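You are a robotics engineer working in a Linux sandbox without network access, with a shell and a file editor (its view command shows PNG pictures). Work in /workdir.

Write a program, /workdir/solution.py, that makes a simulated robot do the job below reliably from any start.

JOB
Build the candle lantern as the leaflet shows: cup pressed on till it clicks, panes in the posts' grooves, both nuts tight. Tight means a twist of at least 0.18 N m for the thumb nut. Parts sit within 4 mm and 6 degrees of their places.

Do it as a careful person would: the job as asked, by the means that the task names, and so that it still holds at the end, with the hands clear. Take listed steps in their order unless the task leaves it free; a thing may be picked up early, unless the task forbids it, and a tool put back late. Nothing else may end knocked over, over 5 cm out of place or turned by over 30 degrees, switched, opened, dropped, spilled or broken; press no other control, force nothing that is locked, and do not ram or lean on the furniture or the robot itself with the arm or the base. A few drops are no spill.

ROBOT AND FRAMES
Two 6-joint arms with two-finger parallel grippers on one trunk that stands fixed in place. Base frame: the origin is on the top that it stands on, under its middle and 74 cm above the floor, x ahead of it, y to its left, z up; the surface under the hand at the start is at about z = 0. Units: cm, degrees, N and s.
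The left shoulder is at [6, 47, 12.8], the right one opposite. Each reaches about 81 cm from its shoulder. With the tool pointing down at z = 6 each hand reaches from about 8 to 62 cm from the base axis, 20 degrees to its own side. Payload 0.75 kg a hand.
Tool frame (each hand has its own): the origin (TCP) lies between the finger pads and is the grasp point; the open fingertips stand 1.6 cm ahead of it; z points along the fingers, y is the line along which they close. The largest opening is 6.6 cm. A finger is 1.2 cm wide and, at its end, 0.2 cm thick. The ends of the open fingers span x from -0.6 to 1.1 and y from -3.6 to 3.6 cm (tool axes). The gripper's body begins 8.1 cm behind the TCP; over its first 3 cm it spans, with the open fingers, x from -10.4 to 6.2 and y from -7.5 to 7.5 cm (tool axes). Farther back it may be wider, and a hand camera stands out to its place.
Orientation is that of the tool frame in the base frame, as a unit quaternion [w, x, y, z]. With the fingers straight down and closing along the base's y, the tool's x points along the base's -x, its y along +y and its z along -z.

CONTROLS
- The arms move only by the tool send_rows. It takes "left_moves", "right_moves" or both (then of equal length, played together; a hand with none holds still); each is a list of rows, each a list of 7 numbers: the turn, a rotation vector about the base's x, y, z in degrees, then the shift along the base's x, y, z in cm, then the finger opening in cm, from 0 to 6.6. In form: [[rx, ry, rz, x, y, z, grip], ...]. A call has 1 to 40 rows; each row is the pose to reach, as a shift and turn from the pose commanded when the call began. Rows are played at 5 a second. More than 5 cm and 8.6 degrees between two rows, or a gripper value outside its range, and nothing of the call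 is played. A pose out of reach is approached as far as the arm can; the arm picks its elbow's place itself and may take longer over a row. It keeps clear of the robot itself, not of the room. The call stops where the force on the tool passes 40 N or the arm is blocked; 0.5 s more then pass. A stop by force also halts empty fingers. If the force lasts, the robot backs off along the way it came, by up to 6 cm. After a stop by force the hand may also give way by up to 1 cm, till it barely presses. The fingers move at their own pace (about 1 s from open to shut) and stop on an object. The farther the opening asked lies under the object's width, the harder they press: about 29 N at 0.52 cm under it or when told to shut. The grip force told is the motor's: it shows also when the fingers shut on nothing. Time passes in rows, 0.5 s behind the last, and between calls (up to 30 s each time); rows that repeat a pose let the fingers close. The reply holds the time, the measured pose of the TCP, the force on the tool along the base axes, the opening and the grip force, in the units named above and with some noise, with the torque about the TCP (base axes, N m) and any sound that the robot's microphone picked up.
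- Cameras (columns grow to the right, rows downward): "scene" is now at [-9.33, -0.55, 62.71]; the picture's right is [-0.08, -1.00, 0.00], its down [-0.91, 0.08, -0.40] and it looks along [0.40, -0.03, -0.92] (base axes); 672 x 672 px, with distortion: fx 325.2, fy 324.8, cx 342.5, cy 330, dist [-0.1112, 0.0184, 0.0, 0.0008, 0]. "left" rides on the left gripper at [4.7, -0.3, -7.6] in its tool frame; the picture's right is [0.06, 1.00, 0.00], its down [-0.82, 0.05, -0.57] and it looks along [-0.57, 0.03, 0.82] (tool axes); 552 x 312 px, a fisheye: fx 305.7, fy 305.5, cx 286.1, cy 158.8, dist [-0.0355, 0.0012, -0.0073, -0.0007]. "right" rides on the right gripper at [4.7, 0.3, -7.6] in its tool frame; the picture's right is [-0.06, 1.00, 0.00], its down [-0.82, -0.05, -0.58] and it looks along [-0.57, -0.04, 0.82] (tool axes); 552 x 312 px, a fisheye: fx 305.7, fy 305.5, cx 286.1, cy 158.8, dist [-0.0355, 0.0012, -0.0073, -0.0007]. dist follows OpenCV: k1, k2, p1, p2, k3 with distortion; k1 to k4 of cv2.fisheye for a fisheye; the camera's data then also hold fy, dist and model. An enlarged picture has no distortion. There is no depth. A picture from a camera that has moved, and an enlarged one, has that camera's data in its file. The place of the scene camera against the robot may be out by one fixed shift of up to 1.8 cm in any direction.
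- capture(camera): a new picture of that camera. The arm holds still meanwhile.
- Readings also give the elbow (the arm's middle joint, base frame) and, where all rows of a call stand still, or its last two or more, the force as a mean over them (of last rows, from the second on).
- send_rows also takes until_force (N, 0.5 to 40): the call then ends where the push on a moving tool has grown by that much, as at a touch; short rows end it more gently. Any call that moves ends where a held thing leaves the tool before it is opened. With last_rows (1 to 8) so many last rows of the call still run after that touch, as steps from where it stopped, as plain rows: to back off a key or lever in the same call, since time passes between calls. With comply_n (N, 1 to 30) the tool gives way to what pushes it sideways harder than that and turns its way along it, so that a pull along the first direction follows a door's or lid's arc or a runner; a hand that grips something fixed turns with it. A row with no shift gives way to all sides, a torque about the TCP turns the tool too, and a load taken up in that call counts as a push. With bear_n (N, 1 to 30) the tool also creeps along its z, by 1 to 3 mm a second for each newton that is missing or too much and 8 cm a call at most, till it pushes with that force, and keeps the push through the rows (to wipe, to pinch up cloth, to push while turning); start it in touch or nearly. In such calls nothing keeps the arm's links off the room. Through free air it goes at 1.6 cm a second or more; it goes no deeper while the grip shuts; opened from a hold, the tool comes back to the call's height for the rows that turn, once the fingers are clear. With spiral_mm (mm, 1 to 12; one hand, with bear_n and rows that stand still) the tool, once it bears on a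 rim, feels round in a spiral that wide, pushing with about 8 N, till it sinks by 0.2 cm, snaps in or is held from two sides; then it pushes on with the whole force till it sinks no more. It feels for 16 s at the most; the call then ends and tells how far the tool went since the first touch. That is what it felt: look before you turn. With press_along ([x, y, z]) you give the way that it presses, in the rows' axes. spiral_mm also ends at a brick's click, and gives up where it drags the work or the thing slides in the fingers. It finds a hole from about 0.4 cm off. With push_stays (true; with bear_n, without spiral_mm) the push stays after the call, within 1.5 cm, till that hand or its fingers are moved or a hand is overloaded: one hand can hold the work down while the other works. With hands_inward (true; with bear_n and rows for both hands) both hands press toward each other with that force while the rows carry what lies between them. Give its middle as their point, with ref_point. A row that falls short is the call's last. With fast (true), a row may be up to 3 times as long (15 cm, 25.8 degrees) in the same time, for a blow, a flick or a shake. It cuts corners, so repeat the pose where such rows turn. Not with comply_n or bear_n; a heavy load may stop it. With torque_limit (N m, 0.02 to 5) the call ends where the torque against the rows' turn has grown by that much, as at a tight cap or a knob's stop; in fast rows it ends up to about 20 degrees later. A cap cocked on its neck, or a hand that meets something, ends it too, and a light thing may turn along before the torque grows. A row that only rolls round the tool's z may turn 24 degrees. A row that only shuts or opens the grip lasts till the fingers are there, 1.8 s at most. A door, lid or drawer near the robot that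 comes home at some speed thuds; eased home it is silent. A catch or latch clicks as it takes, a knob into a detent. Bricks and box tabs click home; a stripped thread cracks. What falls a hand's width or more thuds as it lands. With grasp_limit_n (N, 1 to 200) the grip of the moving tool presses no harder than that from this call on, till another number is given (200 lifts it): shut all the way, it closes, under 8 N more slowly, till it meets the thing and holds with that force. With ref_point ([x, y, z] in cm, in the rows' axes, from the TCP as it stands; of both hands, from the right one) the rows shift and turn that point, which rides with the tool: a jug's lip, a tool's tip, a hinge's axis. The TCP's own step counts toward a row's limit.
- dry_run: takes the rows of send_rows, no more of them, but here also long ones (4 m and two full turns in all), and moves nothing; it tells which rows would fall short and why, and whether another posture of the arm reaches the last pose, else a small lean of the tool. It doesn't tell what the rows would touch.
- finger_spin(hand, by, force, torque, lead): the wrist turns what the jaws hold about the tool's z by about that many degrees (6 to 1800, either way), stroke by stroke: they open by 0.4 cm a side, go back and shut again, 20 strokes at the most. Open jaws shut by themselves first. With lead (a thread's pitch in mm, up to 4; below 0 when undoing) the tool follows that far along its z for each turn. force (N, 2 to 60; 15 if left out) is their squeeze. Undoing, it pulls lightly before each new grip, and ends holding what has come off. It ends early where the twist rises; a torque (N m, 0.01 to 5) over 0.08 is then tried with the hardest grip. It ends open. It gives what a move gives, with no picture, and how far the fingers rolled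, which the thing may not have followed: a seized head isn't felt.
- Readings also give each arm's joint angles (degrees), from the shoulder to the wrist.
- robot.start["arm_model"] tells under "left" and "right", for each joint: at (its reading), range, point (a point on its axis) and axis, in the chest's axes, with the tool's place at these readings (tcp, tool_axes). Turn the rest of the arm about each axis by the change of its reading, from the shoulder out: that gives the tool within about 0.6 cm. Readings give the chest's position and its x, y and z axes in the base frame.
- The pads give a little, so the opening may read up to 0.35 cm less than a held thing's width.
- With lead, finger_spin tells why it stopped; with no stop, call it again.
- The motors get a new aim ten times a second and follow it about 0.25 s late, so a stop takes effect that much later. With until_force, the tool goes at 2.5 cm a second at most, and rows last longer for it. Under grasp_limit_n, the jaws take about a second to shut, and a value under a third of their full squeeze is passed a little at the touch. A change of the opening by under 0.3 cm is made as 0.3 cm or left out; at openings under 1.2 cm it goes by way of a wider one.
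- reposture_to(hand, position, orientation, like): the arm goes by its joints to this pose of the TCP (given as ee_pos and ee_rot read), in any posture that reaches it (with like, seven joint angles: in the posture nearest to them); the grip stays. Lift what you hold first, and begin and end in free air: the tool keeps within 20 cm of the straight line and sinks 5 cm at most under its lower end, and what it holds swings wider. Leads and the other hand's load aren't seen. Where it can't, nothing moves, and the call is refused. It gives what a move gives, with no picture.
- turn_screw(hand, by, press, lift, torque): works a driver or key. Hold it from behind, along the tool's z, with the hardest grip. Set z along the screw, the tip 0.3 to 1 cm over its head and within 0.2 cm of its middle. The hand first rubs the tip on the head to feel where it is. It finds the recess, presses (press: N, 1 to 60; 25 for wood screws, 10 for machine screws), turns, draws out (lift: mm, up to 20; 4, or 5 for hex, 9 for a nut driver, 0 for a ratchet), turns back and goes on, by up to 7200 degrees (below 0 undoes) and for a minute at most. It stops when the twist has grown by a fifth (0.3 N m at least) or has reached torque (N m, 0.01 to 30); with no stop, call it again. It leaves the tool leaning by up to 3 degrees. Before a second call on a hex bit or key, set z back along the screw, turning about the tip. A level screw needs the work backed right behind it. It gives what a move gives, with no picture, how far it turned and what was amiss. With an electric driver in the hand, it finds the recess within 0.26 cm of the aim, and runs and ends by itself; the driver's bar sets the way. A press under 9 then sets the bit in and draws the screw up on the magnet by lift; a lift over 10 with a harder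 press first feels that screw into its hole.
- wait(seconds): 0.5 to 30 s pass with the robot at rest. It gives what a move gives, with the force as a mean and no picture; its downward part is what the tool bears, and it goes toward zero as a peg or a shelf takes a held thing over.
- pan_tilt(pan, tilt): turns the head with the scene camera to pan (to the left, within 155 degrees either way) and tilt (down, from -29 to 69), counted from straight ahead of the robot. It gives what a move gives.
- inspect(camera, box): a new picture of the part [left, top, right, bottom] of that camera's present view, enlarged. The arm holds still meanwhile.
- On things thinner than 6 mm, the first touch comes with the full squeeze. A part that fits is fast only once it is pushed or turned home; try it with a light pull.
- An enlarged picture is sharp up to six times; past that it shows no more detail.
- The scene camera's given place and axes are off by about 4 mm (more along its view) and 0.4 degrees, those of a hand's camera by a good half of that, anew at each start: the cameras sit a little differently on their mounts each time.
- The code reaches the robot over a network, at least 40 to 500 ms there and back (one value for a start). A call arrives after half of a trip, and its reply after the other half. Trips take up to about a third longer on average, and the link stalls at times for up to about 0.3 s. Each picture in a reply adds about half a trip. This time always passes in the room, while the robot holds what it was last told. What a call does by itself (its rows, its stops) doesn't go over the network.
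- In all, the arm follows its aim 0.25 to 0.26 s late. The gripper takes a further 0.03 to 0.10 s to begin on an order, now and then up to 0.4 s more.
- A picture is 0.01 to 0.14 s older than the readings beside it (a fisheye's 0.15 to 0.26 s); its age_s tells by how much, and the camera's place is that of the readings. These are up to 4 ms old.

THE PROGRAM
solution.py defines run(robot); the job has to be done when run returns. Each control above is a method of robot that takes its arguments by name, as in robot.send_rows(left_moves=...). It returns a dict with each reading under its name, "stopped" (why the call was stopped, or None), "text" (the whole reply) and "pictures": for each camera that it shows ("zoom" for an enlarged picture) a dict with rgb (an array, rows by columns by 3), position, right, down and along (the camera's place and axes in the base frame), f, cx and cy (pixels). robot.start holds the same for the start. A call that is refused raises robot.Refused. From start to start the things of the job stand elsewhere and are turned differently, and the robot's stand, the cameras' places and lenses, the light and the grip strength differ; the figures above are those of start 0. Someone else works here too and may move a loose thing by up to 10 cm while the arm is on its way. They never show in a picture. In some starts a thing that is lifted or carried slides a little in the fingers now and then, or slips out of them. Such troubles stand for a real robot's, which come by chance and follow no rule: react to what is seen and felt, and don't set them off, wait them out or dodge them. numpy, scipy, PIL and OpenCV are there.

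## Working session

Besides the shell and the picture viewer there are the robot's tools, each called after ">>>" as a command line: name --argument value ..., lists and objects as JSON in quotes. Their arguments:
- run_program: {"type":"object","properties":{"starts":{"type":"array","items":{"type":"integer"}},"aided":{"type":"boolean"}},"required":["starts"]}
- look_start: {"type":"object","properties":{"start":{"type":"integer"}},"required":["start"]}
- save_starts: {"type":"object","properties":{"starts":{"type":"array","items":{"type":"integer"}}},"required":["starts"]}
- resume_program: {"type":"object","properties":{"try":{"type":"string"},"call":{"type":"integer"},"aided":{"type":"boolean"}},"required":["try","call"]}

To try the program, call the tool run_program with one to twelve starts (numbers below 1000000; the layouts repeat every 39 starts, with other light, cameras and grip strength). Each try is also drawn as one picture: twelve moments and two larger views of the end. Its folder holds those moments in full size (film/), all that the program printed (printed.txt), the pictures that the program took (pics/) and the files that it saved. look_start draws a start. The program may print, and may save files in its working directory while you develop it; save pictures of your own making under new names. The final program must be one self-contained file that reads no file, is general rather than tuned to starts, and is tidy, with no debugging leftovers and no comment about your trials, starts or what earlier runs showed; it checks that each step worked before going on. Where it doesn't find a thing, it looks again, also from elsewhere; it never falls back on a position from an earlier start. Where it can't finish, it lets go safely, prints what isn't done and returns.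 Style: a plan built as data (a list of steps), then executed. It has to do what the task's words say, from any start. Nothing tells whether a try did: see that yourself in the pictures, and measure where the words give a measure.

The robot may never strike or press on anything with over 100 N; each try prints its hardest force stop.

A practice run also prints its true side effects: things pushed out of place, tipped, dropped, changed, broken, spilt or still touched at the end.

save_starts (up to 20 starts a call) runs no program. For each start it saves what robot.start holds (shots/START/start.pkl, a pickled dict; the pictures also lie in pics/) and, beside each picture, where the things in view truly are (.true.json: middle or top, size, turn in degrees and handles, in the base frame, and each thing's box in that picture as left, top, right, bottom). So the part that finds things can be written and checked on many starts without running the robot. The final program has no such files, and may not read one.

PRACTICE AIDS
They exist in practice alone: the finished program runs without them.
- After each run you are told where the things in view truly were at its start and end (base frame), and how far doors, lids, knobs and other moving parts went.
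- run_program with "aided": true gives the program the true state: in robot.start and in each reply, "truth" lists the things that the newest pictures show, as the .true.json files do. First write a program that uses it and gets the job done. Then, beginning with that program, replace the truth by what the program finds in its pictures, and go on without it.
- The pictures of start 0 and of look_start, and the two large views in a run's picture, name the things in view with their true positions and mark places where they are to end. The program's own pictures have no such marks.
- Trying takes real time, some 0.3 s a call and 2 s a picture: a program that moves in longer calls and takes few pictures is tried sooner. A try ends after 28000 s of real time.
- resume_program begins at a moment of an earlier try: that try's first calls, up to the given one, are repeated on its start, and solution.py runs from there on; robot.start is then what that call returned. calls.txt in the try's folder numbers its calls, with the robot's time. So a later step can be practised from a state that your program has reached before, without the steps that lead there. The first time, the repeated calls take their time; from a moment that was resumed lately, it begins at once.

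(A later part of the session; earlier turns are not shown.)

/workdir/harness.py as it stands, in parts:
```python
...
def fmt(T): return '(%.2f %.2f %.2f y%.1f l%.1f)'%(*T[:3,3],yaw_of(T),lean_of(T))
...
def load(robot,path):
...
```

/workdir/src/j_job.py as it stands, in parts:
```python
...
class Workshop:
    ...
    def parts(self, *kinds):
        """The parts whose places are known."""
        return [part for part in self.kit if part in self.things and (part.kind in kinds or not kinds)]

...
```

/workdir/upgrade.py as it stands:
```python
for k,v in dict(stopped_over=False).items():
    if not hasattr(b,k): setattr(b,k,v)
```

```bash
cd /workdir; cat src/e_kin.py; cat harness.py
```

```text
# ---------------------------------------------------------------- an arm's geometry

def quaternion_pose(place, quaternion):
    return pose(place, Rotation.from_quat(np.roll(quaternion, -1)).as_matrix())


class Linkage:
    """Waist, shoulder, elbow, forearm roll, wrist and tool roll, with the errors of their readings."""

    STRETCH = 59.0  # farthest that the wrist is taken from the shoulder
    DRIFT = np.r_[[0.06] * 3, [0.15] * 3]  # what the model of the errors leaves unexplained

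    def __init__(self, start, side):
        model, used = start["arm_model"][side], [0, 1, 3, 4, 5, 6]
        points = np.array(model["point"]) + start["chest position"]
        mirror = np.sign(model["axis"][0][2])
        self.signs = np.array([mirror, 1, 1, mirror, 1, mirror])
        self.used = used
        self.limits = np.array(model["range"])[used]
        self.shoulder = points[1]
        upper = points[3] - points[1]
        self.lengths = length(np.array([upper, points[5] - points[3], model["tcp"] - np.array(model["point"][5])]))
        outward = np.cross(model["axis"][1], Z)
        self.bend = np.degrees(np.arctan2(upper @ outward, upper[2])) - model["at"][1]
        # errors: six joint zeros, four sags, the shoulder's pose, the tool's pose, the drift
        self.errors = np.zeros(28)
        self.doubt = np.diag(np.r_[1.0, 1.0, 1.0, 2.5, 2.5, 3.5, [0.6] * 4, 1.0, 1.0, 0.2, [0.5] * 3,
                                   [0.06] * 3, [0.4] * 3, self.DRIFT]**2)
        self.last_look, self.middle = None, (None, None)

    def chain(self, joints):
        """The tool's pose, and a point on each joint's axis and that axis."""
        waist = rot(joints[0] * Z)
        elbow = self.shoulder + waist @ rot((joints[1] + self.bend) * Y)[:, 2] * self.lengths[0]
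        forearm = waist @ rot((joints[1] + joints[2]) * Y)
        wrist = elbow + forearm[:, 2] * self.lengths[1]
        rolled = forearm @ rot(joints[3] * Z)
        tool = rolled @ rot(joints[4] * Y) @ rot(joints[5] * Z)
        points = np.array([self.shoulder, self.shoulder, elbow, wrist, wrist, wrist])
        axes = np.array([Z, waist[:, 1], waist[:, 1], forearm[:, 2], rolled[:, 1], tool[:, 2]])
        return pose(wrist + tool[:, 2] * self.lengths[2], tool), points, axes

    def told(self, joints):
        """The pose that the robot reports at these joint angles."""
        return self.chain(joints)[0]

    def limb_poses(self, joints):
        """Poses of the upper arm and the forearm, with z along them."""
        _, points, axes = self.chain(joints)
        ways = unit(np.diff(points[1:4], axis=0))
        return [pose(point, np.c_[np.cross(axes[1], way), axes[1], way]) for point, way in zip(points[1:3], ways)]

    def rows_for(self, start, end, stride):
        """How many rows the way between two postures takes."""
        steps = [self.jacobian(joints) @ (end - start) for joints in (start, (start + end) / 2, end)]
        return int(max(max(length(step[:3]), length(step[3:]) / 2) for step in steps) / stride) + 1

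    def jacobian(self, joints):
        tool, points, axes = self.chain(joints)
        return np.vstack([np.radians(np.cross(axes, tool[:3, 3] - points)).T, axes.T])

    def real(self, joints, errors=None):
        """Where the tool really is at these joint angles."""
        errors = self.errors if errors is None else errors
        load = np.degrees(self.jacobian(joints)[2]) / 50
        tool = self.told(joints + errors[:6] + load * np.r_[0, errors[6:10], 0])
        stand = pose(self.shoulder)
        return moved(moved(stand, errors[10:16]) @ inv(stand) @ tool @ moved(np.eye(4), errors[16:22]), errors[22:])

    def sensitivity(self, joints):
        now = self.real(joints)
        return np.array([offset(self.real(joints, self.errors + 0.01 * step), now) for step in np.eye(28)]).T * 100

    def expect(self, joints):
        """Get ready for a look from these joint angles; gives the covariance of the tool's pose."""
        travel = 99.0 if self.last_look is None else length(joints - self.last_look)
        keep = np.r_[np.ones(22), np.full(6, 0.9 * np.exp(-travel / 15))]
        self.errors *= keep
        self.doubt = self.doubt * np.outer(keep, keep) + np.diag(np.r_[np.zeros(22), self.DRIFT**2] * (1 - keep**2))
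        self.last_look = joints
        rows = self.sensitivity(joints)
        return rows @ self.doubt @ rows.T

    def learn(self, joints, seen, doubt):
        """Take in the tool's pose, and its covariance, as a look has corrected them."""
        rows = self.sensitivity(joints)
        before = rows @ self.doubt @ rows.T
        gain = self.doubt @ rows.T @ np.linalg.inv(before)
        self.doubt = self.doubt - gain @ (before - doubt) @ gain.T
        for _ in range(2):
            self.errors = self.errors + gain @ offset(seen, self.real(joints))

    def joints_told(self, goal, stretch=None):
        """Joint angles at which the robot reports this pose, or None where it is out of reach."""
        wrist = goal[:3, 3] - goal[:3, 2] * self.lengths[2] - self.shoulder
        span, (upper, fore, _) = length(wrist), self.lengths
        if not 8 < span < (stretch or upper + fore):
            return None
        waist = np.degrees(np.arctan2(wrist[1], wrist[0]))
        slope = np.degrees(np.arctan2(length(wrist[:2]), wrist[2]))
        first = slope - np.degrees(np.arccos((upper**2 + span**2 - fore**2) / (2 * upper * span))) - self.bend
        second = slope + np.degrees(np.arccos((fore**2 + span**2 - upper**2) / (2 * fore * span)))
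        rest = (rot(waist * Z) @ rot(second * Y)).T @ goal[:3, :3]
        wrist_angles = np.degrees([np.arctan2(rest[1, 2], rest[0, 2]), np.arccos(np.clip(rest[2, 2], -1, 1)),
                                   np.arctan2(rest[2, 1], -rest[2, 0])])
        return np.r_[waist, first, second - first, wrist_angles]

    def allowed(self, joints, spare=4.0):
        return (joints is not None and np.all(joints > self.limits[:, 0] + spare)
                and np.all(joints < self.limits[:, 1] - spare) and abs(joints[3]) < 110 and joints[4] > 12)

    def solve(self, goal, stretch=STRETCH):
        """Joint angles that really put the tool at goal, or None."""
        joints = self.joints_told(goal)
        for _ in range(3):
            if joints is None:
                return None
            told = goal @ inv(self.real(joints)) @ self.told(joints)
            joints = self.joints_told(told)
        if joints is None or self.joints_told(told, stretch) is None:
            return None
        return joints if self.allowed(joints) else None

    def stretch(self, points):
        """How far the wrist is from the shoulder when the fingers point straight down at points near the middle."""
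        key = self.errors.tobytes()
        if key != self.middle[0]:
            joints = np.array([-75 * np.sign(self.shoulder[1]), 45, 30, 0, 105, 0])
            real = self.real(joints)
            self.middle = key, self.chain(joints)[1][3] - real[:3, 3] + (real[:3, 2] + Z) * self.lengths[2]
        return length(points + self.middle[1] - self.shoulder)

    def sharpen(self, joints, reported):
        """Joint angles near the given ones that agree with a reported pose."""
        scale = np.r_[[1 / 0.007] * 3, [1 / 0.04] * 3]
        rows = np.vstack([self.jacobian(joints) * scale[:, None], np.eye(6) / 0.1])
        gaps = np.r_[offset(reported, self.told(joints)) * scale, np.zeros(6)]
        return joints + np.linalg.lstsq(rows, gaps, rcond=None)[0]

    def read(self, reply, side):
        joints = np.array(reply[side + "_joint angles"])[self.used] * self.signs
        return self.sharpen(joints, quaternion_pose(reply[side + "_ee_pos"], reply[side + "_ee_rot"]))
"""dev only: logging, checkpoints, truth"""
from dev import *
import dev,os,traceback
LOG=open('log.txt','w') if not os.getcwd().rstrip('/').endswith('workdir') else sys.stdout
class Counted:
    def __init__(s,robot,n=0): s.__dict__.update(r=robot,n=n,truth=None,last=None,t=0,pic=None)
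    def __getattr__(s,k):
        a=getattr(s.r,k)
        if k in('start','Refused'): return a
        def f(**kw):
            s.__dict__['n']+=1; r=a(**kw); s.__dict__['last']=r
            if r.get('truth'):
                s.__dict__['truth']=r['truth']
                if k in('capture','inspect'): print(json.dumps([s.n,[(t['name'],t['centre'],t['yaw'],t['tilt'],t['foot_top_z']) for t in r['truth']]]),file=open('truth.txt','a'))
            if 't' in r: s.__dict__['t']=r['t']
            if 'left_grip_width' in r: print(s.n,r['t'],k,len(kw.get('left_moves') or kw.get('right_moves') or []),*[x for a in('left','right') if a+'_moves' in kw for x in(a[0],r[a+'_ee_pos'],r[a+'_grip_width'],r[a+'_grip_force'],r[a+'_ft_force'],r[a+'_moment'],kw[a+'_moves'][-1][-1])],int(time.time()),file=open('raw.txt','a'))
            if r.get('stopped'): log('STOPPED',r['stopped'])
            extra=[l for l in r['text'].split('\n') if not l.startswith(('t:','left_','right_','chest','head pan','left joints allow','right joints allow','taken','truth'))] if k not in('capture','inspect') else []
            if extra: log('EXTRA',extra,[k for k in r if not k.startswith(('left_','right_','chest','head')) and k not in('t','text','pictures','stopped','truth')])
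            return r
        return f
R=[None]; LAST={}
def log(*a):
    print('[%d %.0fs]'%((R[0].n,R[0].t) if R[0] else (0,0)),*a,file=LOG,flush=True)
dev.log=log
def fmt(T): return '(%.2f %.2f %.2f y%.1f l%.1f)'%(*T[:3,3],yaw_of(T),lean_of(T))
_measure=Sight.measure
def measure(self,arm,views,bodies,loose,*a,**k):
    t=time.process_time(); h0=arm.hand.pose if arm else None; fits=[]
    _undo=Loose.undo; shots=[]
    def draw():
        if not shots: shots.append([overlay(v,bodies,self.screens()) for v in views])
    def undo(s): draw(); _undo(s)
    _q=Fit.quality
    def q(s,b=None): fits[:]=[s]; return _q(s,b)
    Loose.undo=undo; Fit.quality=q
    try: f=_measure(self,arm,views,bodies,loose,*a,**k)
    finally: Loose.undo=_undo; Fit.quality=_q
    draw(); os.makedirs('ov',exist_ok=True); mont(shots[0],len(views),'ov/%04d.jpg'%R[0].n)
    log('look',arm.side[0] if arm else '-','OK' if f else 'FAIL',' '.join('%s %.2f/%d'%(b.name[:6],fits[0].quality(b),fits[0].seen[b]) for b in bodies[:4]),'| hand',offset(arm.hand.pose,h0) if arm else '',
        *['| %s %s'%(l.body.name,offset(l.frame(),(l.first if l.body.parent is None else l.body.parent.pose@l.first)@l.pivot)) for l in loose[:2]],'%.1fs'%(time.process_time()-t))
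    return f
Sight.measure=measure
def wrap_robot(robot,n=0): R[0]=Counted(robot,n); return R[0]
KINDS={k.name:k for k in list(globals().values()) if isinstance(k,Kind)}
class Pk(pickle.Pickler):
    def persistent_id(s,o):
        if isinstance(o,Kind): return ('kind',o.name)
        if isinstance(o,Counted): return ('robot','')
        if isinstance(o,Shape):
            for k in KINDS.values():
                if k.shape is o: return ('shape',k.name)
        if isinstance(o,Seat): return ('seat',o.name)
def seats_of(plan):
    out={}
    for step in plan:
        for a in step[2:]:
            for s in a if isinstance(a,list) else [a]:
                if isinstance(s,Seat): out[s.name]=s
    return out
def save(b,plan,number,tag=''):
    with open('state_%d.pkl'%R[0].n,'wb') as f: Pk(f).dump((b,{n:(s.part,s.turn) for n,s in seats_of(plan).items()},plan[number][0],R[0].n))
    log('=====',plan[number][0],tag,'cpu %.0f'%time.process_time(),'rss',__import__('resource').getrusage(0).ru_maxrss//1024,time.strftime('%H:%M'))
def load(robot,path):
    plan=make_plan(); seats=seats_of(plan); c=wrap_robot(robot) if robot else None
    class Up(pickle.Unpickler):
        def persistent_load(s,p): return {'kind':lambda:KINDS[p[1]],'shape':lambda:KINDS[p[1]].shape,'robot':lambda:c,'seat':lambda:seats[p[1]]}[p[0]]()
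    b,st,name,n=Up(open('/workdir/runs/'+path,'rb')).load()
    for k,(part,turn) in st.items(): seats[k].part,seats[k].turn=part,turn
    if robot:
        c.__dict__['n']=n
        for a in b.arms:
            if a.side+'_ee_pos' in robot.start: assert np.abs(a.linkage.read(robot.start,a.side)-a.joints).max()<1,'wrong call'
    if os.path.exists('/workdir/upgrade.py'): exec(open('/workdir/upgrade.py').read(),{**globals(),'b':b,'plan':plan})
    return b,plan,[s[0] for s in plan].index(name)
def show_truth(*names):
    for t in R[0].truth or []:
        if any(n in t['name'] for n in names): log('   truth',t['name'],t['centre'],t['yaw'],t['tilt'],t['foot_top_z'])
_nudge=Rig.nudge
VERBOSE=[0]
def nudge(self,arm,goal,point,shift):
    b=apply(arm.hand.pose,point); _nudge(self,arm,goal,point,shift); a=apply(arm.hand.pose,point)
    if VERBOSE[0]: log('   nudge',shift,'gone',a-b,'miss',apply(goal,point)-a,offset(goal,arm.hand.pose)[3:],'F',arm.force)
Rig.nudge=nudge
def _print(*a): log('PRINT',*a); print(*a)
dev.print=_print
def main(robot,path=None,until=None,strict=False):
    if path: b,plan,first=load(robot,path)
    else: b,plan,first=Builder(wrap_robot(robot)),make_plan(),0
    for number,step in list(enumerate(plan))[first:]:
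        save(b,plan,number)
        LAST.update(seats=seats_of(plan),plan=plan)
        if until and step[0].startswith(until): LAST['until']=1; return b
        if step[0]=='press the cup on':
            for p in b.parts(): log('   map',p.name,fmt(p.pose))
        try: ok=carry_out(b,step,*([1] if strict else []))
        except Exception: log(traceback.format_exc()); raise
        if not ok:
            if not strict: carry_out(b,("let go",Builder.give_up),2)
            print('not done:',step[0]); return b
    log('BUILT'); print('built in %.0f s'%R[0].t); return b
NAMES={'lantern base':BASE,'beeswax candle':CANDLE,'corner post':CORNER_POST,'glass pane':GLASS,'top frame':TOP_FRAME,'copper hood':HOOD,'strap handle':STRAP,'candle cup':CUP,'thumb nut':NUT}
```

```bash
cd /workdir; for s in 80 81 82 85 98 104 111 115 91 96 100 90; do echo "== $s"; grep -E "EXTRA" runs/037_start$s/log.txt | grep -v "torque grew" | cut -c1-190 | head -8; done
```

```text
== 80
[213 315s] EXTRA ['heard: snap'] ["right joints allow a turn about the tool's z of", 'heard']
== 81
[89 179s] EXTRA ['heard: snap'] ["left joints allow a turn about the tool's z of", 'heard']
[772 1461s] EXTRA ['stopped in row 6 (left hand): the held thing left the tool; the commanded pose is now the measured one'] ["left joints allow a turn about the tool's z of", 'stopped in ro
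== 82
== 85
[90 173s] EXTRA ['heard: snap'] ["left joints allow a turn about the tool's z of", 'heard']
== 98
[114 227s] EXTRA ['heard: snap'] ["left joints allow a turn about the tool's z of", 'heard']
== 104
== 111
[216 308s] EXTRA ['heard: snap'] ["left joints allow a turn about the tool's z of", 'heard']
== 115
[170 256s] EXTRA ['heard: snap'] ["left joints allow a turn about the tool's z of", 'heard']
[840 1295s] EXTRA ['stopped in row 7 (right hand): the held thing left the tool; the commanded pose is now the measured one'] ["right joints allow a turn about the tool's z of", 'stopped in 
== 91
[155 248s] EXTRA ['heard: snap'] ["left joints allow a turn about the tool's z of", 'heard']
[303 449s] EXTRA ['stops so far: 1, the hardest at 40 N', 'stopped in row 9 (left hand): the force on the tool passed its limit at 40 N (the readings are from after the stop); the commanded 
[305 453s] EXTRA ['stops so far: 1, the hardest at 40 N'] ["left joints allow a turn about the tool's z of", 'stops so far']
[308 456s] EXTRA ['stops so far: 1, the hardest at 40 N'] ["left joints allow a turn about the tool's z of", 'stops so far']
[309 457s] EXTRA ['stops so far: 1, the hardest at 40 N'] ["left joints allow a turn about the tool's z of", 'stops so far']
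[310 458s] EXTRA ['stops so far: 1, the hardest at 40 N'] ["left joints allow a turn about the tool's z of", 'stops so far']
[311 460s] EXTRA ['stops so far: 1, the hardest at 40 N'] ["left joints allow a turn about the tool's z of", 'stops so far']
[312 461s] EXTRA ['stops so far: 1, the hardest at 40 N'] ["left joints allow a turn about the tool's z of", 'stops so far']
== 96
[201 340s] EXTRA ['heard: snap'] ["right joints allow a turn about the tool's z of", 'heard']
[206 348s] EXTRA ['stops so far: 1, the hardest at 40 N', 'stopped in row 4 (right hand): the force on the tool passed its limit at 40 N (the readings are from after the stop); the commanded
[207 349s] EXTRA ['stops so far: 1, the hardest at 40 N'] ["left joints allow a turn about the tool's z of", 'stops so far']
[209 352s] EXTRA ['stops so far: 1, the hardest at 40 N'] ["right joints allow a turn about the tool's z of", 'stops so far']
[212 354s] EXTRA ['stops so far: 1, the hardest at 40 N'] ["right joints allow a turn about the tool's z of", 'stops so far']
[215 357s] EXTRA ['stops so far: 1, the hardest at 40 N'] ["right joints allow a turn about the tool's z of", 'stops so far']
[216 359s] EXTRA ['stops so far: 1, the hardest at 40 N'] ["right joints allow a turn about the tool's z of", 'stops so far']
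[217 360s] EXTRA ['stops so far: 1, the hardest at 40 N'] ["right joints allow a turn about the tool's z of", 'stops so far']
== 100
[167 287s] EXTRA ['heard: snap'] ["right joints allow a turn about the tool's z of", 'heard']
[220 365s] EXTRA ['stops so far: 1, the hardest at 40 N', 'stopped in row 7 (right hand): the force on the tool passed its limit at 40 N (the readings are from after the stop); the commanded
[221 366s] EXTRA ['stops so far: 2, the hardest at 40 N', 'stopped in row 4 (right hand): the force on the tool passed its limit at 40 N (the readings are from after the stop); the commanded
[223 370s] EXTRA ['stops so far: 3, the hardest at 53 N', 'stopped in row 5 (right hand): the force on the tool passed its limit at 53 N (the readings are from after the stop); the commanded
== 90
```

```bash
cd /workdir; cat src/g_plan.py src/c_parts.py
```

```text
# ---------------------------------------------------------------- free space

def box_around(shape, frame):
    middle, half = shape.bounds
    return np.r_[apply(frame, middle), np.abs(frame[:3, :3]) @ half]


class Space:
    """Where one arm may go among the things as they stand, with a load that may slide down by sag."""

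    def __init__(self, arm, things, opening=None, sag=0.0):
        self.arm, self.linkage = arm, arm.linkage
        riding = [thing for thing in things if thing is arm.held]
        self.load = [(thing.shape, thing.local @ pose(-drop * Z)) for thing in riding for drop in {0.0, sag}]
        self.hand = arm.hand.shape if opening is None else hand_shape(round(opening, 1))
        self.fixed = [(thing.shape, thing.pose) for thing in things if thing not in (*riding, arm.hand, *arm.limbs)]
        self.boxes = np.array([box_around(*item) for item in self.fixed])
        self.own = np.array([thing is arm.pedestal for thing in things if thing not in (*riding, arm.hand, *arm.limbs)])

    def distance(self, shape, frame, skip=False):
        box = box_around(shape, frame)
        near = np.all(np.abs(self.boxes[:, :3] - box[:3]) < self.boxes[:, 3:] + box[3:] + FAR, 1) & ~np.array(skip)
        return min([FAR] + [gap(shape, frame, *self.fixed[k]) for k in np.flatnonzero(near)])

    def clearance(self, joints, table=True):
        """How near the arm and its load come to anything, up to FAR."""
        if joints is None:
            return -FAR
        tool = self.linkage.real(joints)
        moving = [(self.hand, tool), *[(shape, tool @ local) for shape, local in self.load]]
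        result = min(self.distance(shape, frame) for shape, frame in moving)
        for limb, frame in zip(self.arm.limbs, self.linkage.limb_poses(joints)):
            result = min(result, self.distance(limb.shape, frame, self.own) - 0.5)
        if table:
            result = min(result, *[apply(frame, shape.cloud)[:, 2].min() for shape, frame in moving])
        return result

    def open_between(self, start, end, margin):
        count = self.linkage.rows_for(start, end, 1.6)
        shares = np.arange(1, count + 1) / (count + 1)
        order = np.argsort(np.arange(count) * 0.618 % 1)
        return all(self.clearance(start + (end - start) * share) >= margin for share in shares[order])

    def column(self, joints):
        """A posture and those straight above it, as far up as the arm can go without coming nearer to things."""
        nodes, tool, least = [joints], self.linkage.real(joints), min(self.clearance(joints), 1.0) - 0.15
        for rise in (1.5, 3, 5, 7.5, 10, 13, 16, 20):
            above = self.linkage.solve(shifted(tool, rise * Z))
            if (tool[2, 3] + rise > 38 or self.clearance(above) < least or abs(above[5] - joints[5]) > 45
                    or not self.open_between(nodes[-1], above, least)):
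                break
            nodes.append(above)
        return nodes

    def span(self, path):
        places = [np.r_[self.linkage.told(joints)[:3, 3], joints[3:] / 8] for joints in path]
        return length(np.diff(places, axis=0)).sum()

    def stopover(self, start, target, random):
        """A posture near start, rather toward target, with the fingers pointing much the same way; or None."""
        joints = start + (target - start) * random.choice([0, random.random()])
        step = random.normal((0, -4, 0, 0, 0, 0), (10, 10, 14, 0, 7, 20)) * random.choice([0.4, 1.0])
        joints = joints + step - step[1:3].sum() * np.eye(6)[4]
        tools = [self.linkage.told(posture) for posture in (joints, start, target)]
        places, leans = np.abs([tool[:3, 3] for tool in tools]), [180 - lean_of(tool) for tool in tools]
        if (self.linkage.allowed(joints) and self.linkage.joints_told(tools[0], self.linkage.STRETCH) is not None
                and np.all(places[0] < np.max([*places[1:], (50, 48, 38)], 0)) and leans[0] < max(20, *leans[1:])):
            return joints
        return None

    def route(self, goal):
        """Postures that lead from where the arm is to the goal posture, as clear of everything as may be."""
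        random, ends = np.random.default_rng(0), (self.arm.joints, goal)
        columns = [self.column(joints) for joints in ends]
        for margin, tries in ((2.3, 120), (1.7, 250), (1.1, 500), (0.5, 700)):
            trees = [[column[:k + 1] for k, joints in enumerate(column) if self.clearance(joints) > margin]
                     for column in columns]
            pairs = sorted(product(*trees), key=lambda pair: self.span(pair[0] + pair[1][::-1]))
            for attempt in range(tries if pairs else 0):
                for there, back in pairs:
                    if self.open_between(there[-1], back[-1], margin):
                        return self.straighten(there + back[::-1], margin)
                side, pairs = attempt % 2, []
                branch = trees[side][random.integers(len(trees[side]))]
                joints = self.stopover(branch[-1], ends[1 - side], random)
                if self.clearance(joints) > margin and self.open_between(branch[-1], joints, margin):
                    trees[side].append(branch + [joints])
                    nearest = sorted(trees[1 - side], key=lambda other: length((other[-1] - joints)[:3]))[:3]
                    pairs = [(trees[side][-1], other)[::1 - 2 * side] for other in nearest]
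        raise Trouble(f"the {self.arm.side} arm has no free way")

    def straighten(self, path, margin):
        """Leave out the postures that a path can do without, and its start."""
        roomy, kept = [self.clearance(joints) > margin for joints in path], [0]
        while kept[-1] < len(path) - 1:
            at = kept[-1]
            kept.append(next(k for k in range(len(path) - 1, at, -1) if k == at + 1 or (
                roomy[at] and roomy[k] and self.open_between(path[at], path[k], margin))))
        return [path[k] for k in kept[1:]]


# ---------------------------------------------------------------- the kit's parts (origin: middle of the foot)

BOARD = 2.2       # thickness of the base
SOCKET = 4.8      # the posts' sockets, from the base's middle
ROD = 8.5         # the rods, from the base's middle
ROD_TOP = 19.0
POST = 13.0       # a post between its shoulders
TENON = 1.5
PANE = 12.9
FRAME = 1.6
FOOT = 0.28       # thickness of the strap's feet
PITCH = 0.1       # of the rods' thread
CORNERS = ((1, 1), (-1, 1), (-1, -1), (1, -1))


def base_shape():
    shape = Shape().box(10, 6.8, 0, BOARD, weights=(0.3, 0.5, 1))
    for a, b in CORNERS:
        shape.loop(oblong(0.54, 0.54, BOARD, a * SOCKET, b * SOCKET), weight=1.5)
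    for x in (-ROD, ROD):
        shape.round(0.29, BOARD + 0.3, ROD_TOP - 0.05, x, sides=12, weights=(0, 0.6, 1))
        shape.round(0.59, BOARD, BOARD + 0.3, x, sides=6, weights=(0.3, 0, 1))
    return shape.round(0.38, BOARD, BOARD + 0.7, sides=12)


def frame_shape():
    shape = Shape().box(10, 6.8, 0, FRAME, weights=(0.3, 0.5, 1), solid=False)
    for side in (-1, 1):
        shape.box(3.5, 6.8, 0, FRAME, x=6.5 * side, weights=(0, 0, 0))
        shape.box(3.2, 1.9, 0, FRAME, y=4.9 * side, weights=(0, 0, 0))
        shape.loop(ring(0.4, FRAME, side * ROD, sides=12), weight=1.5)
    for a, b in CORNERS:
        shape.loop(oblong(0.59, 0.59, FRAME, a * SOCKET, b * SOCKET), weight=1.5)
    return shape.loop(oblong(3.0, 3.0, FRAME))


def post_shape(grooves=True):
    """A post; its grooves are in the faces that look along +x and +y."""
    shape = Shape().box(1.09, 1.09, 0, POST)
    for shoulder, way in ((POST, 1), (0, -1)):
        neck = shoulder + way * (TENON - 0.15)
        shape.box(0.5, 0.5, shoulder, neck, weights=(0.5, 1, 1))
        shape.block(oblong(0.5, 0.5, neck), oblong(0.35, 0.35, shoulder + way * TENON), weights=(0, 0, 0.7))
    if grooves:
        for out, across in ((X, Y), (Y, X)):
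            for side in (-0.25, 0.25):
                lip = 1.09 * out + side * across
                shape.line(lip, lip + POST * Z, out, weight=0.7)
                shape.line(lip + POST * Z, 0.5 * out + side * across + POST * Z, Z)
    return shape


def pane_shape():
    shape = Shape().box(4.15, 0.16, 0, PANE)
    shape.clear = True
    return shape


def cup_shape():
    shape = Shape().round(2.8, 0, 0.25, sides=32, weights=(0.4, 0, 1))
    shape.round(0.9, 0.25, 1.25, weights=(0, 0.5, 0)).round(1.41, 1.25, 3.4, weights=(0.4, 1, 1))
    return shape.loop(ring(1.13, 3.4))


def candle_shape():
    shape = Shape().round(1.05, 0.2, 6.7).round(0.08, 7.0, 7.77, sides=10, weights=(0, 0.3, 1))
    return shape.block(ring(1.05, 6.7), ring(0.75, 7.0), weights=(0, 0, 0.3))


def hood_shape():
    shape = Shape().box(2.85, 2.85, 0, 0.8, weights=(0, 0, 0)).box(3.9, 3.9, 0.8, 1.1, weights=(0.5, 0, 1))
    shape.block(oblong(3.9, 3.9, 1.1), oblong(1.4, 1.4, 3.22), weights=(0, 1, 1))
    shape.round(1.29, 3.22, 5.0, weights=(0.3, 0.7, 0))
    return shape.block(ring(1.62, 5.0), ring(0.1, 5.6), weights=(1, 0, 0))


def strap_shape():
    shape = Shape()
    for side in (-1, 1):
        shape.box(2.27, 1.1, 0, FOOT, side * 7.43, weights=(0.5, 0, 1))
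        shape.loop(ring(0.41, FOOT, side * ROD, sides=12))
    half = np.array([(5.31, 0.25), (5.13, 4.5), (3.96, 6.5), (1.81, 7.48)])
    arch = np.r_[half, half[::-1] * [-1, 1]]
    for start, end in zip(arch, arch[1:]):
        out = unit(end - start)[::-1] * [0.115, -0.115]
        side = np.array([start - out, start + out, end + out, end - out])
        shape.block(np.insert(side, 1, -0.9, 1), np.insert(side, 1, 0.9, 1), weights=(0.7, 0, 0.7))
    return shape


def nut_shape():
    shape = Shape().round(0.75, 0, 0.5, sides=12, weights=(0, 0, 0)).round(1.28, 0.5, 1.6, weights=(0.7, 1, 1))
    return shape.loop(ring(0.34, 1.6, sides=12), weight=2)


def rack_shape(half_x, half_y, height):
    return Shape().box(half_x, half_y, 0, height, weights=(0.3, 0.5, 1))


def lantern_shape():
    """The room that the finished lantern takes."""
    return Shape().box(10, 6.8, 0, ROD_TOP, weights=(0, 0, 0)).box(5.4, 3.9, ROD_TOP, 24.5, weights=(0, 0, 0))


def leaflet_shape():
    return Shape().block(oblong(0.6, 21.3, 0, 0.4), oblong(0.6, 21.3, 26, 14.9), weights=(0, 0, 0))


def finger_outline():
    """The edges of the open fingers that their own camera sees."""
    shape = Shape()
    for side in (-1, 1):
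        near, far = np.array([0.86, 3.3 * side, 1.58]), np.array([-0.15, 3.3 * side, 1.58])
        shape.line(near, far, -Z, weight=2).line(far, far + [-0.67, 0, -4], -Z)
        shape.line(near + 0.05 * side * Y, near + [0.425, 1.45 * side, -2.5], -Z)
    return shape


@cache
def hand_shape(opening):
    """The gripper's solids in its tool frame."""
    shape, none = Shape(), (0, 0, 0)
    for side in (-1, 1):
        inner = side * opening / 2
        shape.block(oblong(0.58, 0.13, 1.62, 0.35, inner + side * 0.1),
                    oblong(1.9, 1.2, -4.6, 0.55, inner + side * 1.17), weights=none)
        shape.box(2.2, 1.0, -8.1, -4.6, 0.3, inner + side * 1.45, weights=none)
    shape.box(2.6, 7.5, -10.8, -8.1, weights=none).box(3.0, 2.6, -21, -10.8, weights=none)
    return shape.box(3.9, 2.4, -13.5, -8.1, -6.5, weights=none).box(1.5, 1.3, -10.6, -8.1, 4.7, weights=none)


def limb_shape(half, span):
    return Shape().box(half, half, -half, span + half, weights=(0, 0, 0))


def pedestal_shape():
    shape = Shape().round(11.0, 0, 1.2, sides=8, weights=(0, 0, 0)).round(7.5, 0, 14, sides=8, weights=(0, 0, 0))
    return shape.box(7, 6, 0, 7, x=-13, weights=(0, 0, 0))


def mast_shape(head):
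    shape = Shape().round(5.7, 0, 2.5, sides=12, weights=(0, 0, 0))
    return shape.block(oblong(3, 3, 0), oblong(3, 3, head[2] - 8, head[0] - 3, head[1]), weights=(0, 0, 0))


WIDE = 6.6  # the hand's largest opening
PAD = 0.25  # the middle of the finger pads, along the tool's x


class Kind:
    """A kind of part: its shape, the turn that leaves it looking the same, and how it is gripped."""

    def __init__(self, name, shape, period, width=0.0, points=(), every=15, depth=0.0, tint="warm", stock=()):
        self.name, self.shape, self.period, self.width, self.depth = name, shape, period, width, depth
        self.tint, self.stock = tint, stock  # of a rack: the kind and the pose of each part in it
        self.points = np.array(points, float)
        self.holds = list(product(self.points, range(0, 360, every)))
        self.round = period == 15
        self.opening = min(width + (2.0 if width > 1 else 0.95), WIDE)
        self.height = shape.cloud[:, 2].max()
        self.point = np.array([PAD, 0, depth])  # where the hand holds it, in the tool's frame
        self.overlap = self.height - points[0][2] - depth + 1.6 if points else 0.0  # of the fingers and the part

    def grips(self, tilt):
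        """Poses of the tool in the part's frame."""
        return [pose(point, hand_down(heading, tilt)) @ pose(-self.point) for point, heading in self.holds]

    def clear_of(self, tool, spare=0.8):
        """The tool drawn back from a grip until the fingertips are off the part."""
        return tool @ pose(-(self.overlap + spare) * Z)


BASE = Kind("base", base_shape(), 180)
CUP = Kind("cup", cup_shape(), 15, 2.82, [(0, 0, 2.4)], depth=0.5)
CANDLE = Kind("candle", candle_shape(), 15, 2.1, [(0, 0, 5.6)], depth=0.3)
CORNER_POST = Kind("post", post_shape(), 360, 2.18, [(0, 0, 11.3)], 90)
GLASS = Kind("pane", pane_shape(), 180, 0.3, [(0, 0, 10.0)], 180)
TOP_FRAME = Kind("frame", frame_shape(), 180, 3.8, [(0, 4.9, 0.9), (0, -4.9, 0.9)], 180, 0.95)
HOOD = Kind("hood", hood_shape(), 90, 3.24, [(0, 0, 4.6)], depth=0.4)
STRAP = Kind("strap", strap_shape(), 180, 1.8, [(0, 0, 7.5)], 180, 0.3, "black")
NUT = Kind("nut", nut_shape(), 15, 2.54, [(0, 0, 1.1)], depth=0.95)
POST_RACK = Kind("post rack", rack_shape(2.17, 11.0, 2.0), 180,
                 stock=[(CORNER_POST, flat(0, 5.6 * k - 8.4, z=2.0)) for k in range(4)])
PANE_RACK = Kind("pane rack", rack_shape(5.2, 10.0, 2.73), 180, tint="glassy",
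                 stock=[(GLASS, flat(0, 5.0 * k - 7.5, z=0.5)) for k in range(4)])
LARGE = (TOP_FRAME, BASE, POST_RACK, PANE_RACK)
SMALL = (HOOD, STRAP, CUP, CANDLE, NUT, NUT)


class Part(Body):
    def __init__(self, kind, frame=np.eye(4), parent=None):
        super().__init__(kind.name, kind.shape, frame, parent)
        self.kind = kind
        self.grip, self.home = None, None  # how it was last taken, and from where (parent and pose on it)
```

```bash
cd /workdir; echo "== 85"; awk '/===== slide pane 1/{p=1} p' runs/037_start85/log.txt | grep -v "still " | cut -c1-190 | head -40; echo "== 111"; grep -n "PRINT" runs/037_start111/log.txt | tail -8 | cut -c1-150;  awk '/CARRY/{p=1} p' runs/037_start111/log.txt | grep -v "still " | cut -c1-190 | grep -B3 -A1 "not where" | head -30
```

```text
== 85
[280 493s] ===== slide pane 1 in  cpu 43 rss 216 06:01
[280 493s] CARRY 2.5 [16. -6.] 45.0 -44 1.5 [(0, 35), (0, 35)] ['hood', 'strap']
[280 493s] SHIFT strap right 1.0 [ 25. -18.] [ 28. -26.]
[283 508s] look r OK strap 0.90/63 | hand [-0.    0.   -0.    0.02 -0.    0.  ] | strap [ 0.05 -0.06  0.   -0.    0.    0.03] 0.1s
[285 511s] look r OK strap 0.92/60 | hand [ 0.   -0.   -0.   -0.    0.02  0.  ] | strap [-0.    0.01  0.   -0.   -0.   -0.05] 0.1s
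[294 525s] INHAND strap sunk -0.02 [-0.01  0.05  0.   -0.6   0.88  0.55] [(np.float64(0.57), np.float64(0.0)), (np.float64(0.58), np.float64(0.9)), (np.float64(0.58), np.float64(0.9)), (np.f
[306 545s] look r OK strap 0.95/59 | hand [ 0.01  0.01  0.01 -0.03  0.01 -0.01] | strap [-0.1  -0.12 -0.    0.   -0.    0.55] 0.1s
[306 545s] SHIFT hood right 1.0 [32. -7.] [ 32. -34.]
[308 551s] look r OK hood 0.83/157 | hand [-0.01  0.   -0.06  0.13 -0.06  0.  ] | hood [ 0.04 -0.02  0.   -0.    0.   -0.06] 0.2s
[311 556s] look r OK hood 0.83/199 | hand [-0.01  0.01 -0.01 -0.01 -0.07 -0.  ] | hood [ 0.02 -0.02  0.    0.    0.    0.04] 0.2s
[319 571s] INHAND hood sunk -0.04 [ 0.09  0.02 -0.02  0.34 -0.05  0.3 ] [(np.float64(0.71), np.float64(0.0)), (np.float64(0.71), np.float64(0.9)), (np.float64(0.68), np.float64(1.8))] 0.71
[331 590s] look r OK hood 0.81/193 | hand [-0.01 -0.01  0.04 -0.2  -0.16 -0.01] | hood [ 0.1  -0.05 -0.    0.    0.   -0.16] 0.2s
[334 598s] look l OK base 0.78/63 cup 0.69/15 candle 0.81/24 post 0.80/108 | hand [ 0.01 -0.    0.04  0.    0.05 -0.  ] | base [-0.02 -0.01 -0.   -0.   -0.   -0.02] 0.4s
[336 604s] look r OK base 0.76/64 cup 0.54/35 candle 0.64/31 post 0.76/144 | hand [-0.    0.01  0.05 -0.01 -0.1   0.  ] | base [ 0.13  0.01 -0.    0.    0.   -0.04] 0.4s
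[337 604s] look l OK base 0.77/66 cup 0.65/17 candle 0.78/24 post 0.78/109 | hand [ 0.01 -0.    0.01  0.02  0.    0.01] | base [-0.09 -0.01 -0.   -0.   -0.    0.06] 0.4s
[345 618s] look r OK base 0.74/65 cup 0.47/35 candle 0.66/31 post 0.76/146 | hand [-0.01 -0.    0.02 -0.01 -0.02  0.01] | base [ 0.09  0.01 -0.    0.    0.   -0.05] 0.4s
[357 644s] look - OK base 0.85/269 cup 0.75/105 candle 0.81/52 post 0.84/264 | hand  | base [-0.03 -0.06 -0.   -0.    0.   -0.47] 0.6s
[357 644s] WAY pane 2 right 3.5
[360 655s] look r OK pane 0.89/59 pane r 0.38/73 | hand [-0.   -0.01 -0.02  0.03  0.03  0.01] | pane [-0.    0.01  0.01 -0.77 -0.04  0.12] | pane rack [ 0.05  0.    0.   -0.   -0.   -0.02] 0
[363 659s] look r OK pane 0.88/75 pane r 0.36/72 | hand [ 0.   -0.   -0.04 -0.01  0.03  0.  ] | pane [-0.   -0.    0.01  0.   -0.22 -0.01] | pane rack [-0. -0.  0. -0. -0.  0.] 0.2s
[371 677s] INHAND pane sunk 2.11 [ 0.09  0.01  2.12 -0.12  0.67  0.24] [(np.float64(0.64), np.float64(0.0)), (np.float64(0.76), np.float64(0.9)), (np.float64(0.86), np.float64(1.8)), (np.flo
[371 677s] PRINT slide pane 1 in: the right arm has no free way
[375 680s] INHAND pane sunk 2.14 [ 0.02  0.    0.03 -0.02  0.01  0.05] [(np.float64(0.61), np.float64(-2.1)), (np.float64(0.67), np.float64(-1.2)), (np.float64(0.84), np.float64(-0.3)), (np.
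[375 680s] PRINT slide pane 1 in: the right arm has no free way
[379 685s] INHAND pane sunk 2.14 [-0.    0.   -0.   -0.01 -0.    0.01] [(np.float64(0.61), np.float64(-2.1)), (np.float64(0.86), np.float64(-1.2)), (np.float64(0.85), np.float64(-0.3)), (np.
[379 685s] PRINT slide pane 1 in: the right arm has no free way
[383 690s] INHAND pane sunk 2.17 [ 0.02 -0.01  0.04  0.01 -0.02  0.09] [(np.float64(0.64), np.float64(-2.1)), (np.float64(0.74), np.float64(-1.2)), (np.float64(0.85), np.float64(-0.3)), (np.
[383 690s] PRINT slide pane 1 in: the right arm has no free way
[387 695s] INHAND pane sunk 2.16 [-0.01  0.   -0.01  0.01  0.01 -0.01] [(np.float64(0.6), np.float64(-2.2)), (np.float64(0.85), np.float64(-1.3)), (np.float64(0.84), np.float64(-0.4)), (np.f
[387 695s] PRINT slide pane 1 in: the right arm has no free way
[389 695s] INHAND pane sunk 2.14 [ 0.   -0.   -0.02  0.04  0.04 -0.05] [(np.float64(0.6), np.float64(-2.2)), (np.float64(0.85), np.float64(-1.3)), (np.float64(0.84), np.float64(-0.4)), (np.f
[389 695s] PRINT let go: the right arm has no free way
[392 695s] INHAND pane sunk 2.17 [ 0.02 -0.01  0.02  0.02  0.01  0.07] [(np.float64(0.62), np.float64(-2.1)), (np.float64(0.85), np.float64(-1.2)), (np.float64(0.85), np.float64(-0.3)), (np.
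[392 695s] PRINT let go: the right arm has no free way
== 111
102:[98 161s] PRINT press the cup on: the cup does not click
151:[165 243s] PRINT press the cup on: the cup does not click
214:[258 384s] PRINT put post 1 in: the base is not where it was
226:[267 409s] PRINT put post 1 in: the base is not where it was
240:[282 442s] PRINT put post 1 in: the base is not where it was
252:[291 469s] PRINT put post 1 in: the base is not where it was
264:[300 495s] PRINT put post 1 in: the base is not where it was
[253 364s] CARRY 0.3 [32.5 12. ] 165.0 3 1.5 [(0, 35), (0, 52)] []
[256 379s] look l OK base 0.85/126 cup 0.68/41 candle 0.78/31 | hand [ 0.    0.   -0.02  0.02 -0.02  0.  ] | base [-0.08  0.03  0.   -0.    0.    0.  ] 0.2s
[258 384s] look r FAIL base 0.42/24 cup 0.00/0 candle 0.00/0 | hand [0. 0. 0. 0. 0. 0.] | base [0. 0. 0. 0. 0. 0.] 0.1s
[258 384s] PRINT put post 1 in: the base is not where it was
[263 396s] CARRY 0.3 [32.5 12. ] 165.0 3 1.5 [(0, 35), (0, 52)] []
[265 404s] look l OK base 0.84/128 cup 0.69/42 candle 0.76/31 | hand [-0.    0.   -0.01 -0.01  0.02 -0.  ] | base [ 0.    0.02  0.    0.   -0.    0.09] 0.2s
[267 409s] look r FAIL base 0.35/22 cup 0.00/0 candle 0.00/0 | hand [0. 0. 0. 0. 0. 0.] | base [0. 0. 0. 0. 0. 0.] 0.1s
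[267 409s] PRINT put post 1 in: the base is not where it was
[272 422s] CARRY 0.3 [32.5 12. ] 165.0 3 1.5 [(0, 35), (0, 52)] []
--
[276 435s] look r OK base 0.51/22 cup 0.00/0 candle 0.00/0 | hand [-0.02 -0.01 -0.04 -0.02  0.03  0.01] | base [ 0.12  0.02  0.   -0.   -0.    0.13] 0.1s
[277 435s] look l OK base 0.85/120 cup 0.75/40 candle 0.79/32 | hand [ 0.01  0.01  0.   -0.02 -0.02  0.01] | base [-0.1  -0.06 -0.    0.    0.   -0.02] 0.2s
[282 442s] look r FAIL base 0.47/22 cup 0.00/0 candle 0.00/0 | hand [0. 0. 0. 0. 0. 0.] | base [0. 0. 0. 0. 0. 0.] 0.2s
[282 442s] PRINT put post 1 in: the base is not where it was
[287 455s] CARRY 0.3 [32.5 12. ] 165.0 3 1.5 [(0, 35), (0, 52)] []
[289 464s] look l OK base 0.82/119 cup 0.75/39 candle 0.76/32 | hand [-0.    0.   -0.01 -0.01 -0.   -0.  ] | base [0.02 0.   0.   0.   0.   0.  ] 0.2s
[291 469s] look r FAIL base 0.46/23 cup 0.00/0 candle 0.00/0 | hand [0. 0. 0. 0. 0. 0.] | base [0. 0. 0. 0. 0. 0.] 0.2s
[291 469s] PRINT put post 1 in: the base is not where it was
[296 481s] CARRY 0.3 [32.5 12. ] 165.0 3 1.5 [(0, 35), (0, 52)] []
[298 490s] look l OK base 0.84/116 cup 0.68/35 candle 0.79/32 | hand [ 0.   -0.   -0.01 -0.01 -0.    0.  ] | base [-0.02  0.02  0.    0.    0.   -0.05] 0.2s
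[300 495s] look r FAIL base 0.44/23 cup 0.00/0 candle 0.00/0 | hand [0. 0. 0. 0. 0. 0.] | base [0. 0. 0. 0. 0. 0.] 0.1s
[300 495s] PRINT put post 1 in: the base is not where it was
```

```bash
cd /workdir; cat src/h_sight.py
```

```text
# ---------------------------------------------------------------- looking

def on_table(body, shift, turn):
    """A thing that stands flat may be out along the table and about the vertical only."""
    return Loose(body, (shift, shift, 0), (0, 0, 0 if body.kind.round else turn))


def outline_points(bodies):
    return np.vstack([apply(body.pose, body.shape.cloud[::3]) for body in bodies])


class Sight:
    """Takes pictures, and corrects the poses of things, hands and cameras by them."""

    GOOD = 0.5  # the least quality of a fit that is believed

    def __init__(self, rig, things):
        self.rig, self.things = rig, things
        pictures = rig.robot.start["pictures"]
        self.lenses = {name: Lens(pictures[name]) for name in ("scene", "left", "right")}
        self.head = Body("scene camera", None, camera_pose(pictures["scene"]))
        self.table = None

    def view(self, arm=None, points=None):
        """A picture from an arm's camera, or else the scene camera; enlarged around points where they are given."""
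        name, camera = (arm.side, arm.camera) if arm else ("scene", self.head)
        if points is None:
            picture = self.rig.robot.capture(camera=name)["pictures"][name]
        else:
            lens = self.lenses[name]
            pixels = lens.project(apply(inv(camera.pose), points))
            low, high = pixels.min(0), pixels.max(0)
            side = int(np.clip((high - low).max() + 24, lens.size.max() / 6, lens.size.min()))
            corner = np.clip((low + high - side) / 2, 0, lens.size - side).astype(int)
            box = [*corner.tolist(), *(corner + side).tolist()]
            picture = self.rig.robot.inspect(camera=name, box=box)["pictures"]["zoom"]
        if arm:
            arm.stand(arm.linkage.sharpen(arm.joints, camera_pose(picture) @ inv(arm.mount)))
        return View(picture, camera)

    def turn_head(self, pan, tilt):
        self.rig.note(self.rig.robot.pan_tilt(pan=pan, tilt=tilt))
        self.head.pose = camera_pose(self.rig.robot.capture(camera="scene")["pictures"]["scene"])

    def screens(self):
        return [thing for thing in self.things if thing.name != "mast"]

    def measure(self, arm, views, bodies, loose, search=True, least=GOOD):
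        """Fit bodies to the views, with the arm's hand loose too; a poor fit changes nothing and gives None."""
        if arm:
            loose = [Loose(arm.hand, doubt=arm.linkage.expect(arm.joints)), *loose]
        fit = Fit(views, bodies, loose, self.screens())
        fit = fit.search() if search else fit.refine()
        if fit.quality(bodies[0]) < least:
            for item in loose:
                item.undo()
            return None
        if arm:
            root = loose[0].root
            arm.linkage.learn(arm.joints, arm.hand.pose, root @ fit.doubt[:6, :6] @ root.T)
            arm.stand(arm.joints)
        return fit

    def find_fingers(self, arm, views):
        """Correct the place of a hand's camera by where it sees the open fingers."""
        fingers = Body("fingers", finger_outline(), parent=arm.hand)
        arm.camera.local = arm.mount
        return Fit(views, [fingers], [Loose(arm.camera, 0.2, 0.25)]).search().quality()

    def find_table(self, view):
        """Note the table's outline, and the leaflet that stands on it."""
        rim = view.on_level(view.patch(view.tint("grey", self.things)), 0)
        self.table = cv2.convexHull(rim[:, :2].astype(np.float32))
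        sheet = view.patch(view.tint("white", self.things))
        if len(sheet) > 200:
            left, right = view.on_level([sheet[np.argmax(sheet @ way)] for way in ((-1, 1), (1, 1))], 0)
            yaw = np.degrees(np.arctan2(right[0] - left[0], left[1] - right[1]))
            self.things.append(Body("leaflet", leaflet_shape(), flat(*(left + right)[:2] / 2, yaw)))

    def over_table(self, place, margin=0.0):
        return cv2.pointPolygonTest(self.table, (float(place[0]), float(place[1])), True) > margin

    def guesses(self, view, kind, count=14):
        """Poses at which a kind of thing fills a patch of its colour that nothing known accounts for."""
        covered, tint = view.cover(self.things), view.tint(kind.tint, self.things)
        free = tint & ~covered
        fill = np.where(covered, 0.3, tint)
        yaws = [0] if kind.round else np.arange(-kind.period / 2, kind.period / 2, 6)
        step = np.clip(kind.shape.bounds[1][:2].max() / 6, 0.5, 2.0) * (0.5 if kind is STRAP else 1)
        places = np.mgrid[-12:72:step, -70:70:step, 0:1].reshape(3, -1).T
        places = places[view.shows(places) & np.array([self.over_table(place, 2.0) for place in places])]
        middle, half = kind.shape.bounds
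        rim = oblong(half[0] + 0.9, half[1] + 0.9, 0.8, *middle[:2])
        rim = np.concatenate(np.linspace(rim, np.roll(rim, 1, 0), 6, endpoint=False))
        found = []
        for yaw in yaws:
            inner, outer = [apply(flat(0, 0, yaw), points) for points in (kind.shape.filling, rim)]
            likely = places[view.read(free, places[:, None] + inner[:6]).sum(1) > 1]
            in_front = 0.1 + ((likely - view.camera.place)[:, :2] @ outer[:, :2].T < 0)
            scores = (view.read(fill, likely[:, None] + inner).mean(1)
                      - np.sum(view.read(free, likely[:, None] + outer) * in_front, 1) / in_front.sum(1))
            found += [(scores[k], *likely[k, :2], yaw) for k in np.argsort(-scores)[:300] if scores[k] > 0.45]
        frames, standing = [], [thing for thing in self.things if isinstance(thing, Part)]
        for score, x, y, yaw in sorted(found, reverse=True):
            frame = flat(x, y, yaw)
            if any(length((x, y) - other[:2, 3]) < 2.2 and abs(wrap(yaw - yaw_of(other), kind.period)) < 15
                   for _, other in frames):
                continue
            if (all(self.over_table(point) for point in apply(frame, oblong(*half[:2], 0)))
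                    and all(gap(kind.shape, frame, thing.shape, thing.pose) > -1.0 for thing in standing)):
                frames.append((score, frame))
                if len(frames) == count:
                    break
        return frames

    def find(self, arm, view, bodies):
        """Look in a view for a part and what rides on it; a small one is made sure of in an enlarged picture."""
        part, before, ranked = bodies[0], bodies[0].pose, []
        for score, frame in self.guesses(view, part.kind):
            turns = round((yaw_of(before) - yaw_of(frame)) / part.kind.period)
            part.pose = frame @ flat(0, 0, turns * part.kind.period)
            quality = Fit([view], bodies, [on_table(part, 0.8, 3)], self.screens()).search(800, 2).quality()
            if quality > 0.42:
                log(part.name, round(score, 2), round(quality, 2), part.place[:2], yaw_of(part.pose).round())
                ranked.append((quality + score / 2, part.pose))
            if quality > 0.8:
                break
        for _, part.pose in sorted(ranked, key=lambda item: -item[0])[:2]:
            if part.kind in LARGE or self.measure(arm, [self.view(arm, outline_points(bodies))], bodies,
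                                                  [on_table(part, 0.4, 1.5)]):
                return True
        part.pose = before
        return False

    def still_there(self, view, bodies):
        """Whether a view bears out a part where it stood, or hides it."""
        loose = on_table(bodies[0], 0.3, 1.0)
        fit = Fit([view], bodies, [loose], self.screens()).search(500, 2)
        shown = np.mean(view.shows(outline_points(bodies), set(self.screens()) - set(bodies)))
        log('still', bodies[0].name, round(fit.quality(), 2), round(shown, 2), loose.strain()[:2] * 0.3)
        if shown < 0.5 or length(loose.strain()) < 1:
            loose.undo()
        return shown < 0.5 or fit.quality() > 0.45

    def find_head(self, anchors):
        """Correct the scene camera's height and lean by how the large things stand on the table."""
        views = [self.view(None, outline_points([anchor])) for anchor in anchors]
        for _ in range(3):
            loose = [Loose(self.head, (0, 0, 0.8), (0.5, 0.5, 0)), *[on_table(anchor, 1, 1) for anchor in anchors]]
            fit = Fit(views, anchors, loose, self.screens()).refine((6, 4, 3, 2, 1.5, 1))
        return fit.quality()

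    def find_grooves(self, view, post):
        """Of a post's four ways round, take the one whose grooves the picture shows; gives whether that is news."""
        first, shown = post.local, []
        for turn in range(0, 360, 90):
            post.local = first @ flat(0, 0, turn)
            fit = Fit([view], [post], [Loose(post, 0.05, 0.5)], self.screens()).refine((2, 1.5, 1))
            shown.append(fit.support[post] - 0.35 * fit.seen[post])
        post.local = first @ flat(0, 0, 90 * np.argmax(shown))
        log('grooves', np.array(shown), yaw_of(post.pose))
        return np.argmax(shown) > 0
```

View /workdir/runs/037_start111/ov/0267.jpg

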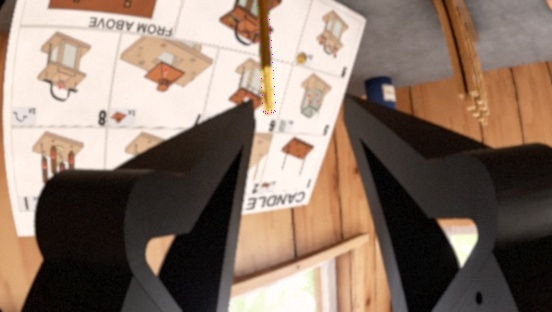

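```bash
cd /workdir; cat > t32.py <<'E'
from harness import *
b,plan,n=load(None,'037_start85/state_280.pkl')
print([ (p.name,fmt(p.pose)) for p in b.parts()])
E
grep -E "^(36[5-9]|37[0-9]) " runs/037_start85/raw.txt | cut -c1-200; ls runs/037_start85/ runs/037_start85/film | head -50; cat runs/037_start85/printed.txt | tail -5 | cut -c1-300
```

```text
365 663.8 send_rows 4 r [45.74, -24.38, 10.99] 1.25 0.0 [4.6, 2.4, 2.6] [-0.17, 0.2, 0.02] 1.25 1798783520
366 665.5 send_rows 4 r [45.65, -24.4, 10.52] 1.25 0.0 [2.7, 1.5, 3.3] [-0.2, 0.17, 0.03] 1.25 1798783522
367 667.1 send_rows 4 r [45.68, -24.4, 10.51] 0.21 33.1 [6.6, 3.3, 1.7] [0.0, 0.24, 0.01] 0.0 1798783524
368 669.7 send_rows 9 r [45.61, -24.4, 13.68] 0.21 33.0 [1.5, 0.8, -6.0] [0.08, -0.25, 0.0] 0.0 1798783527
369 676.6 send_rows 30 r [18.9, -2.19, 28.6] 0.21 32.7 [-5.5, -16.0, -10.3] [0.05, -0.06, -0.01] 0.0 1798783539
372 680.2 send_rows 4 l [27.21, 46.74, 39.01] 4.03 0.2 [-3.0, -1.1, -2.3] [-0.01, -0.09, -0.01] 4.04 1798783547
376 685.0 send_rows 4 l [27.23, 46.74, 39.01] 5.04 0.0 [1.1, 0.1, 4.7] [-0.02, 0.25, -0.02] 5.03 1798783559
runs/037_start85/:
calls.txt
film
film.png
log.txt
ov
pics
printed.txt
raw.txt
solution.py
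state_0.pkl
state_131.pkl
state_166.pkl
state_17.pkl
state_210.pkl
state_242.pkl
state_280.pkl
state_42.pkl
state_5.pkl
state_94.pkl
truth.txt

runs/037_start85/film:
00_0s.png
01_26s.png
02_70s.png
03_111s.png
04_157s.png
05_220s.png
06_281s.png
07_393s.png
08_542s.png
09_677s.png
10_690s.png
11_702s.png
slide pane 1 in: the right arm has no free way
slide pane 1 in: the right arm has no free way
let go: the right arm has no free way
let go: the right arm has no free way
not done: slide pane 1 in
```

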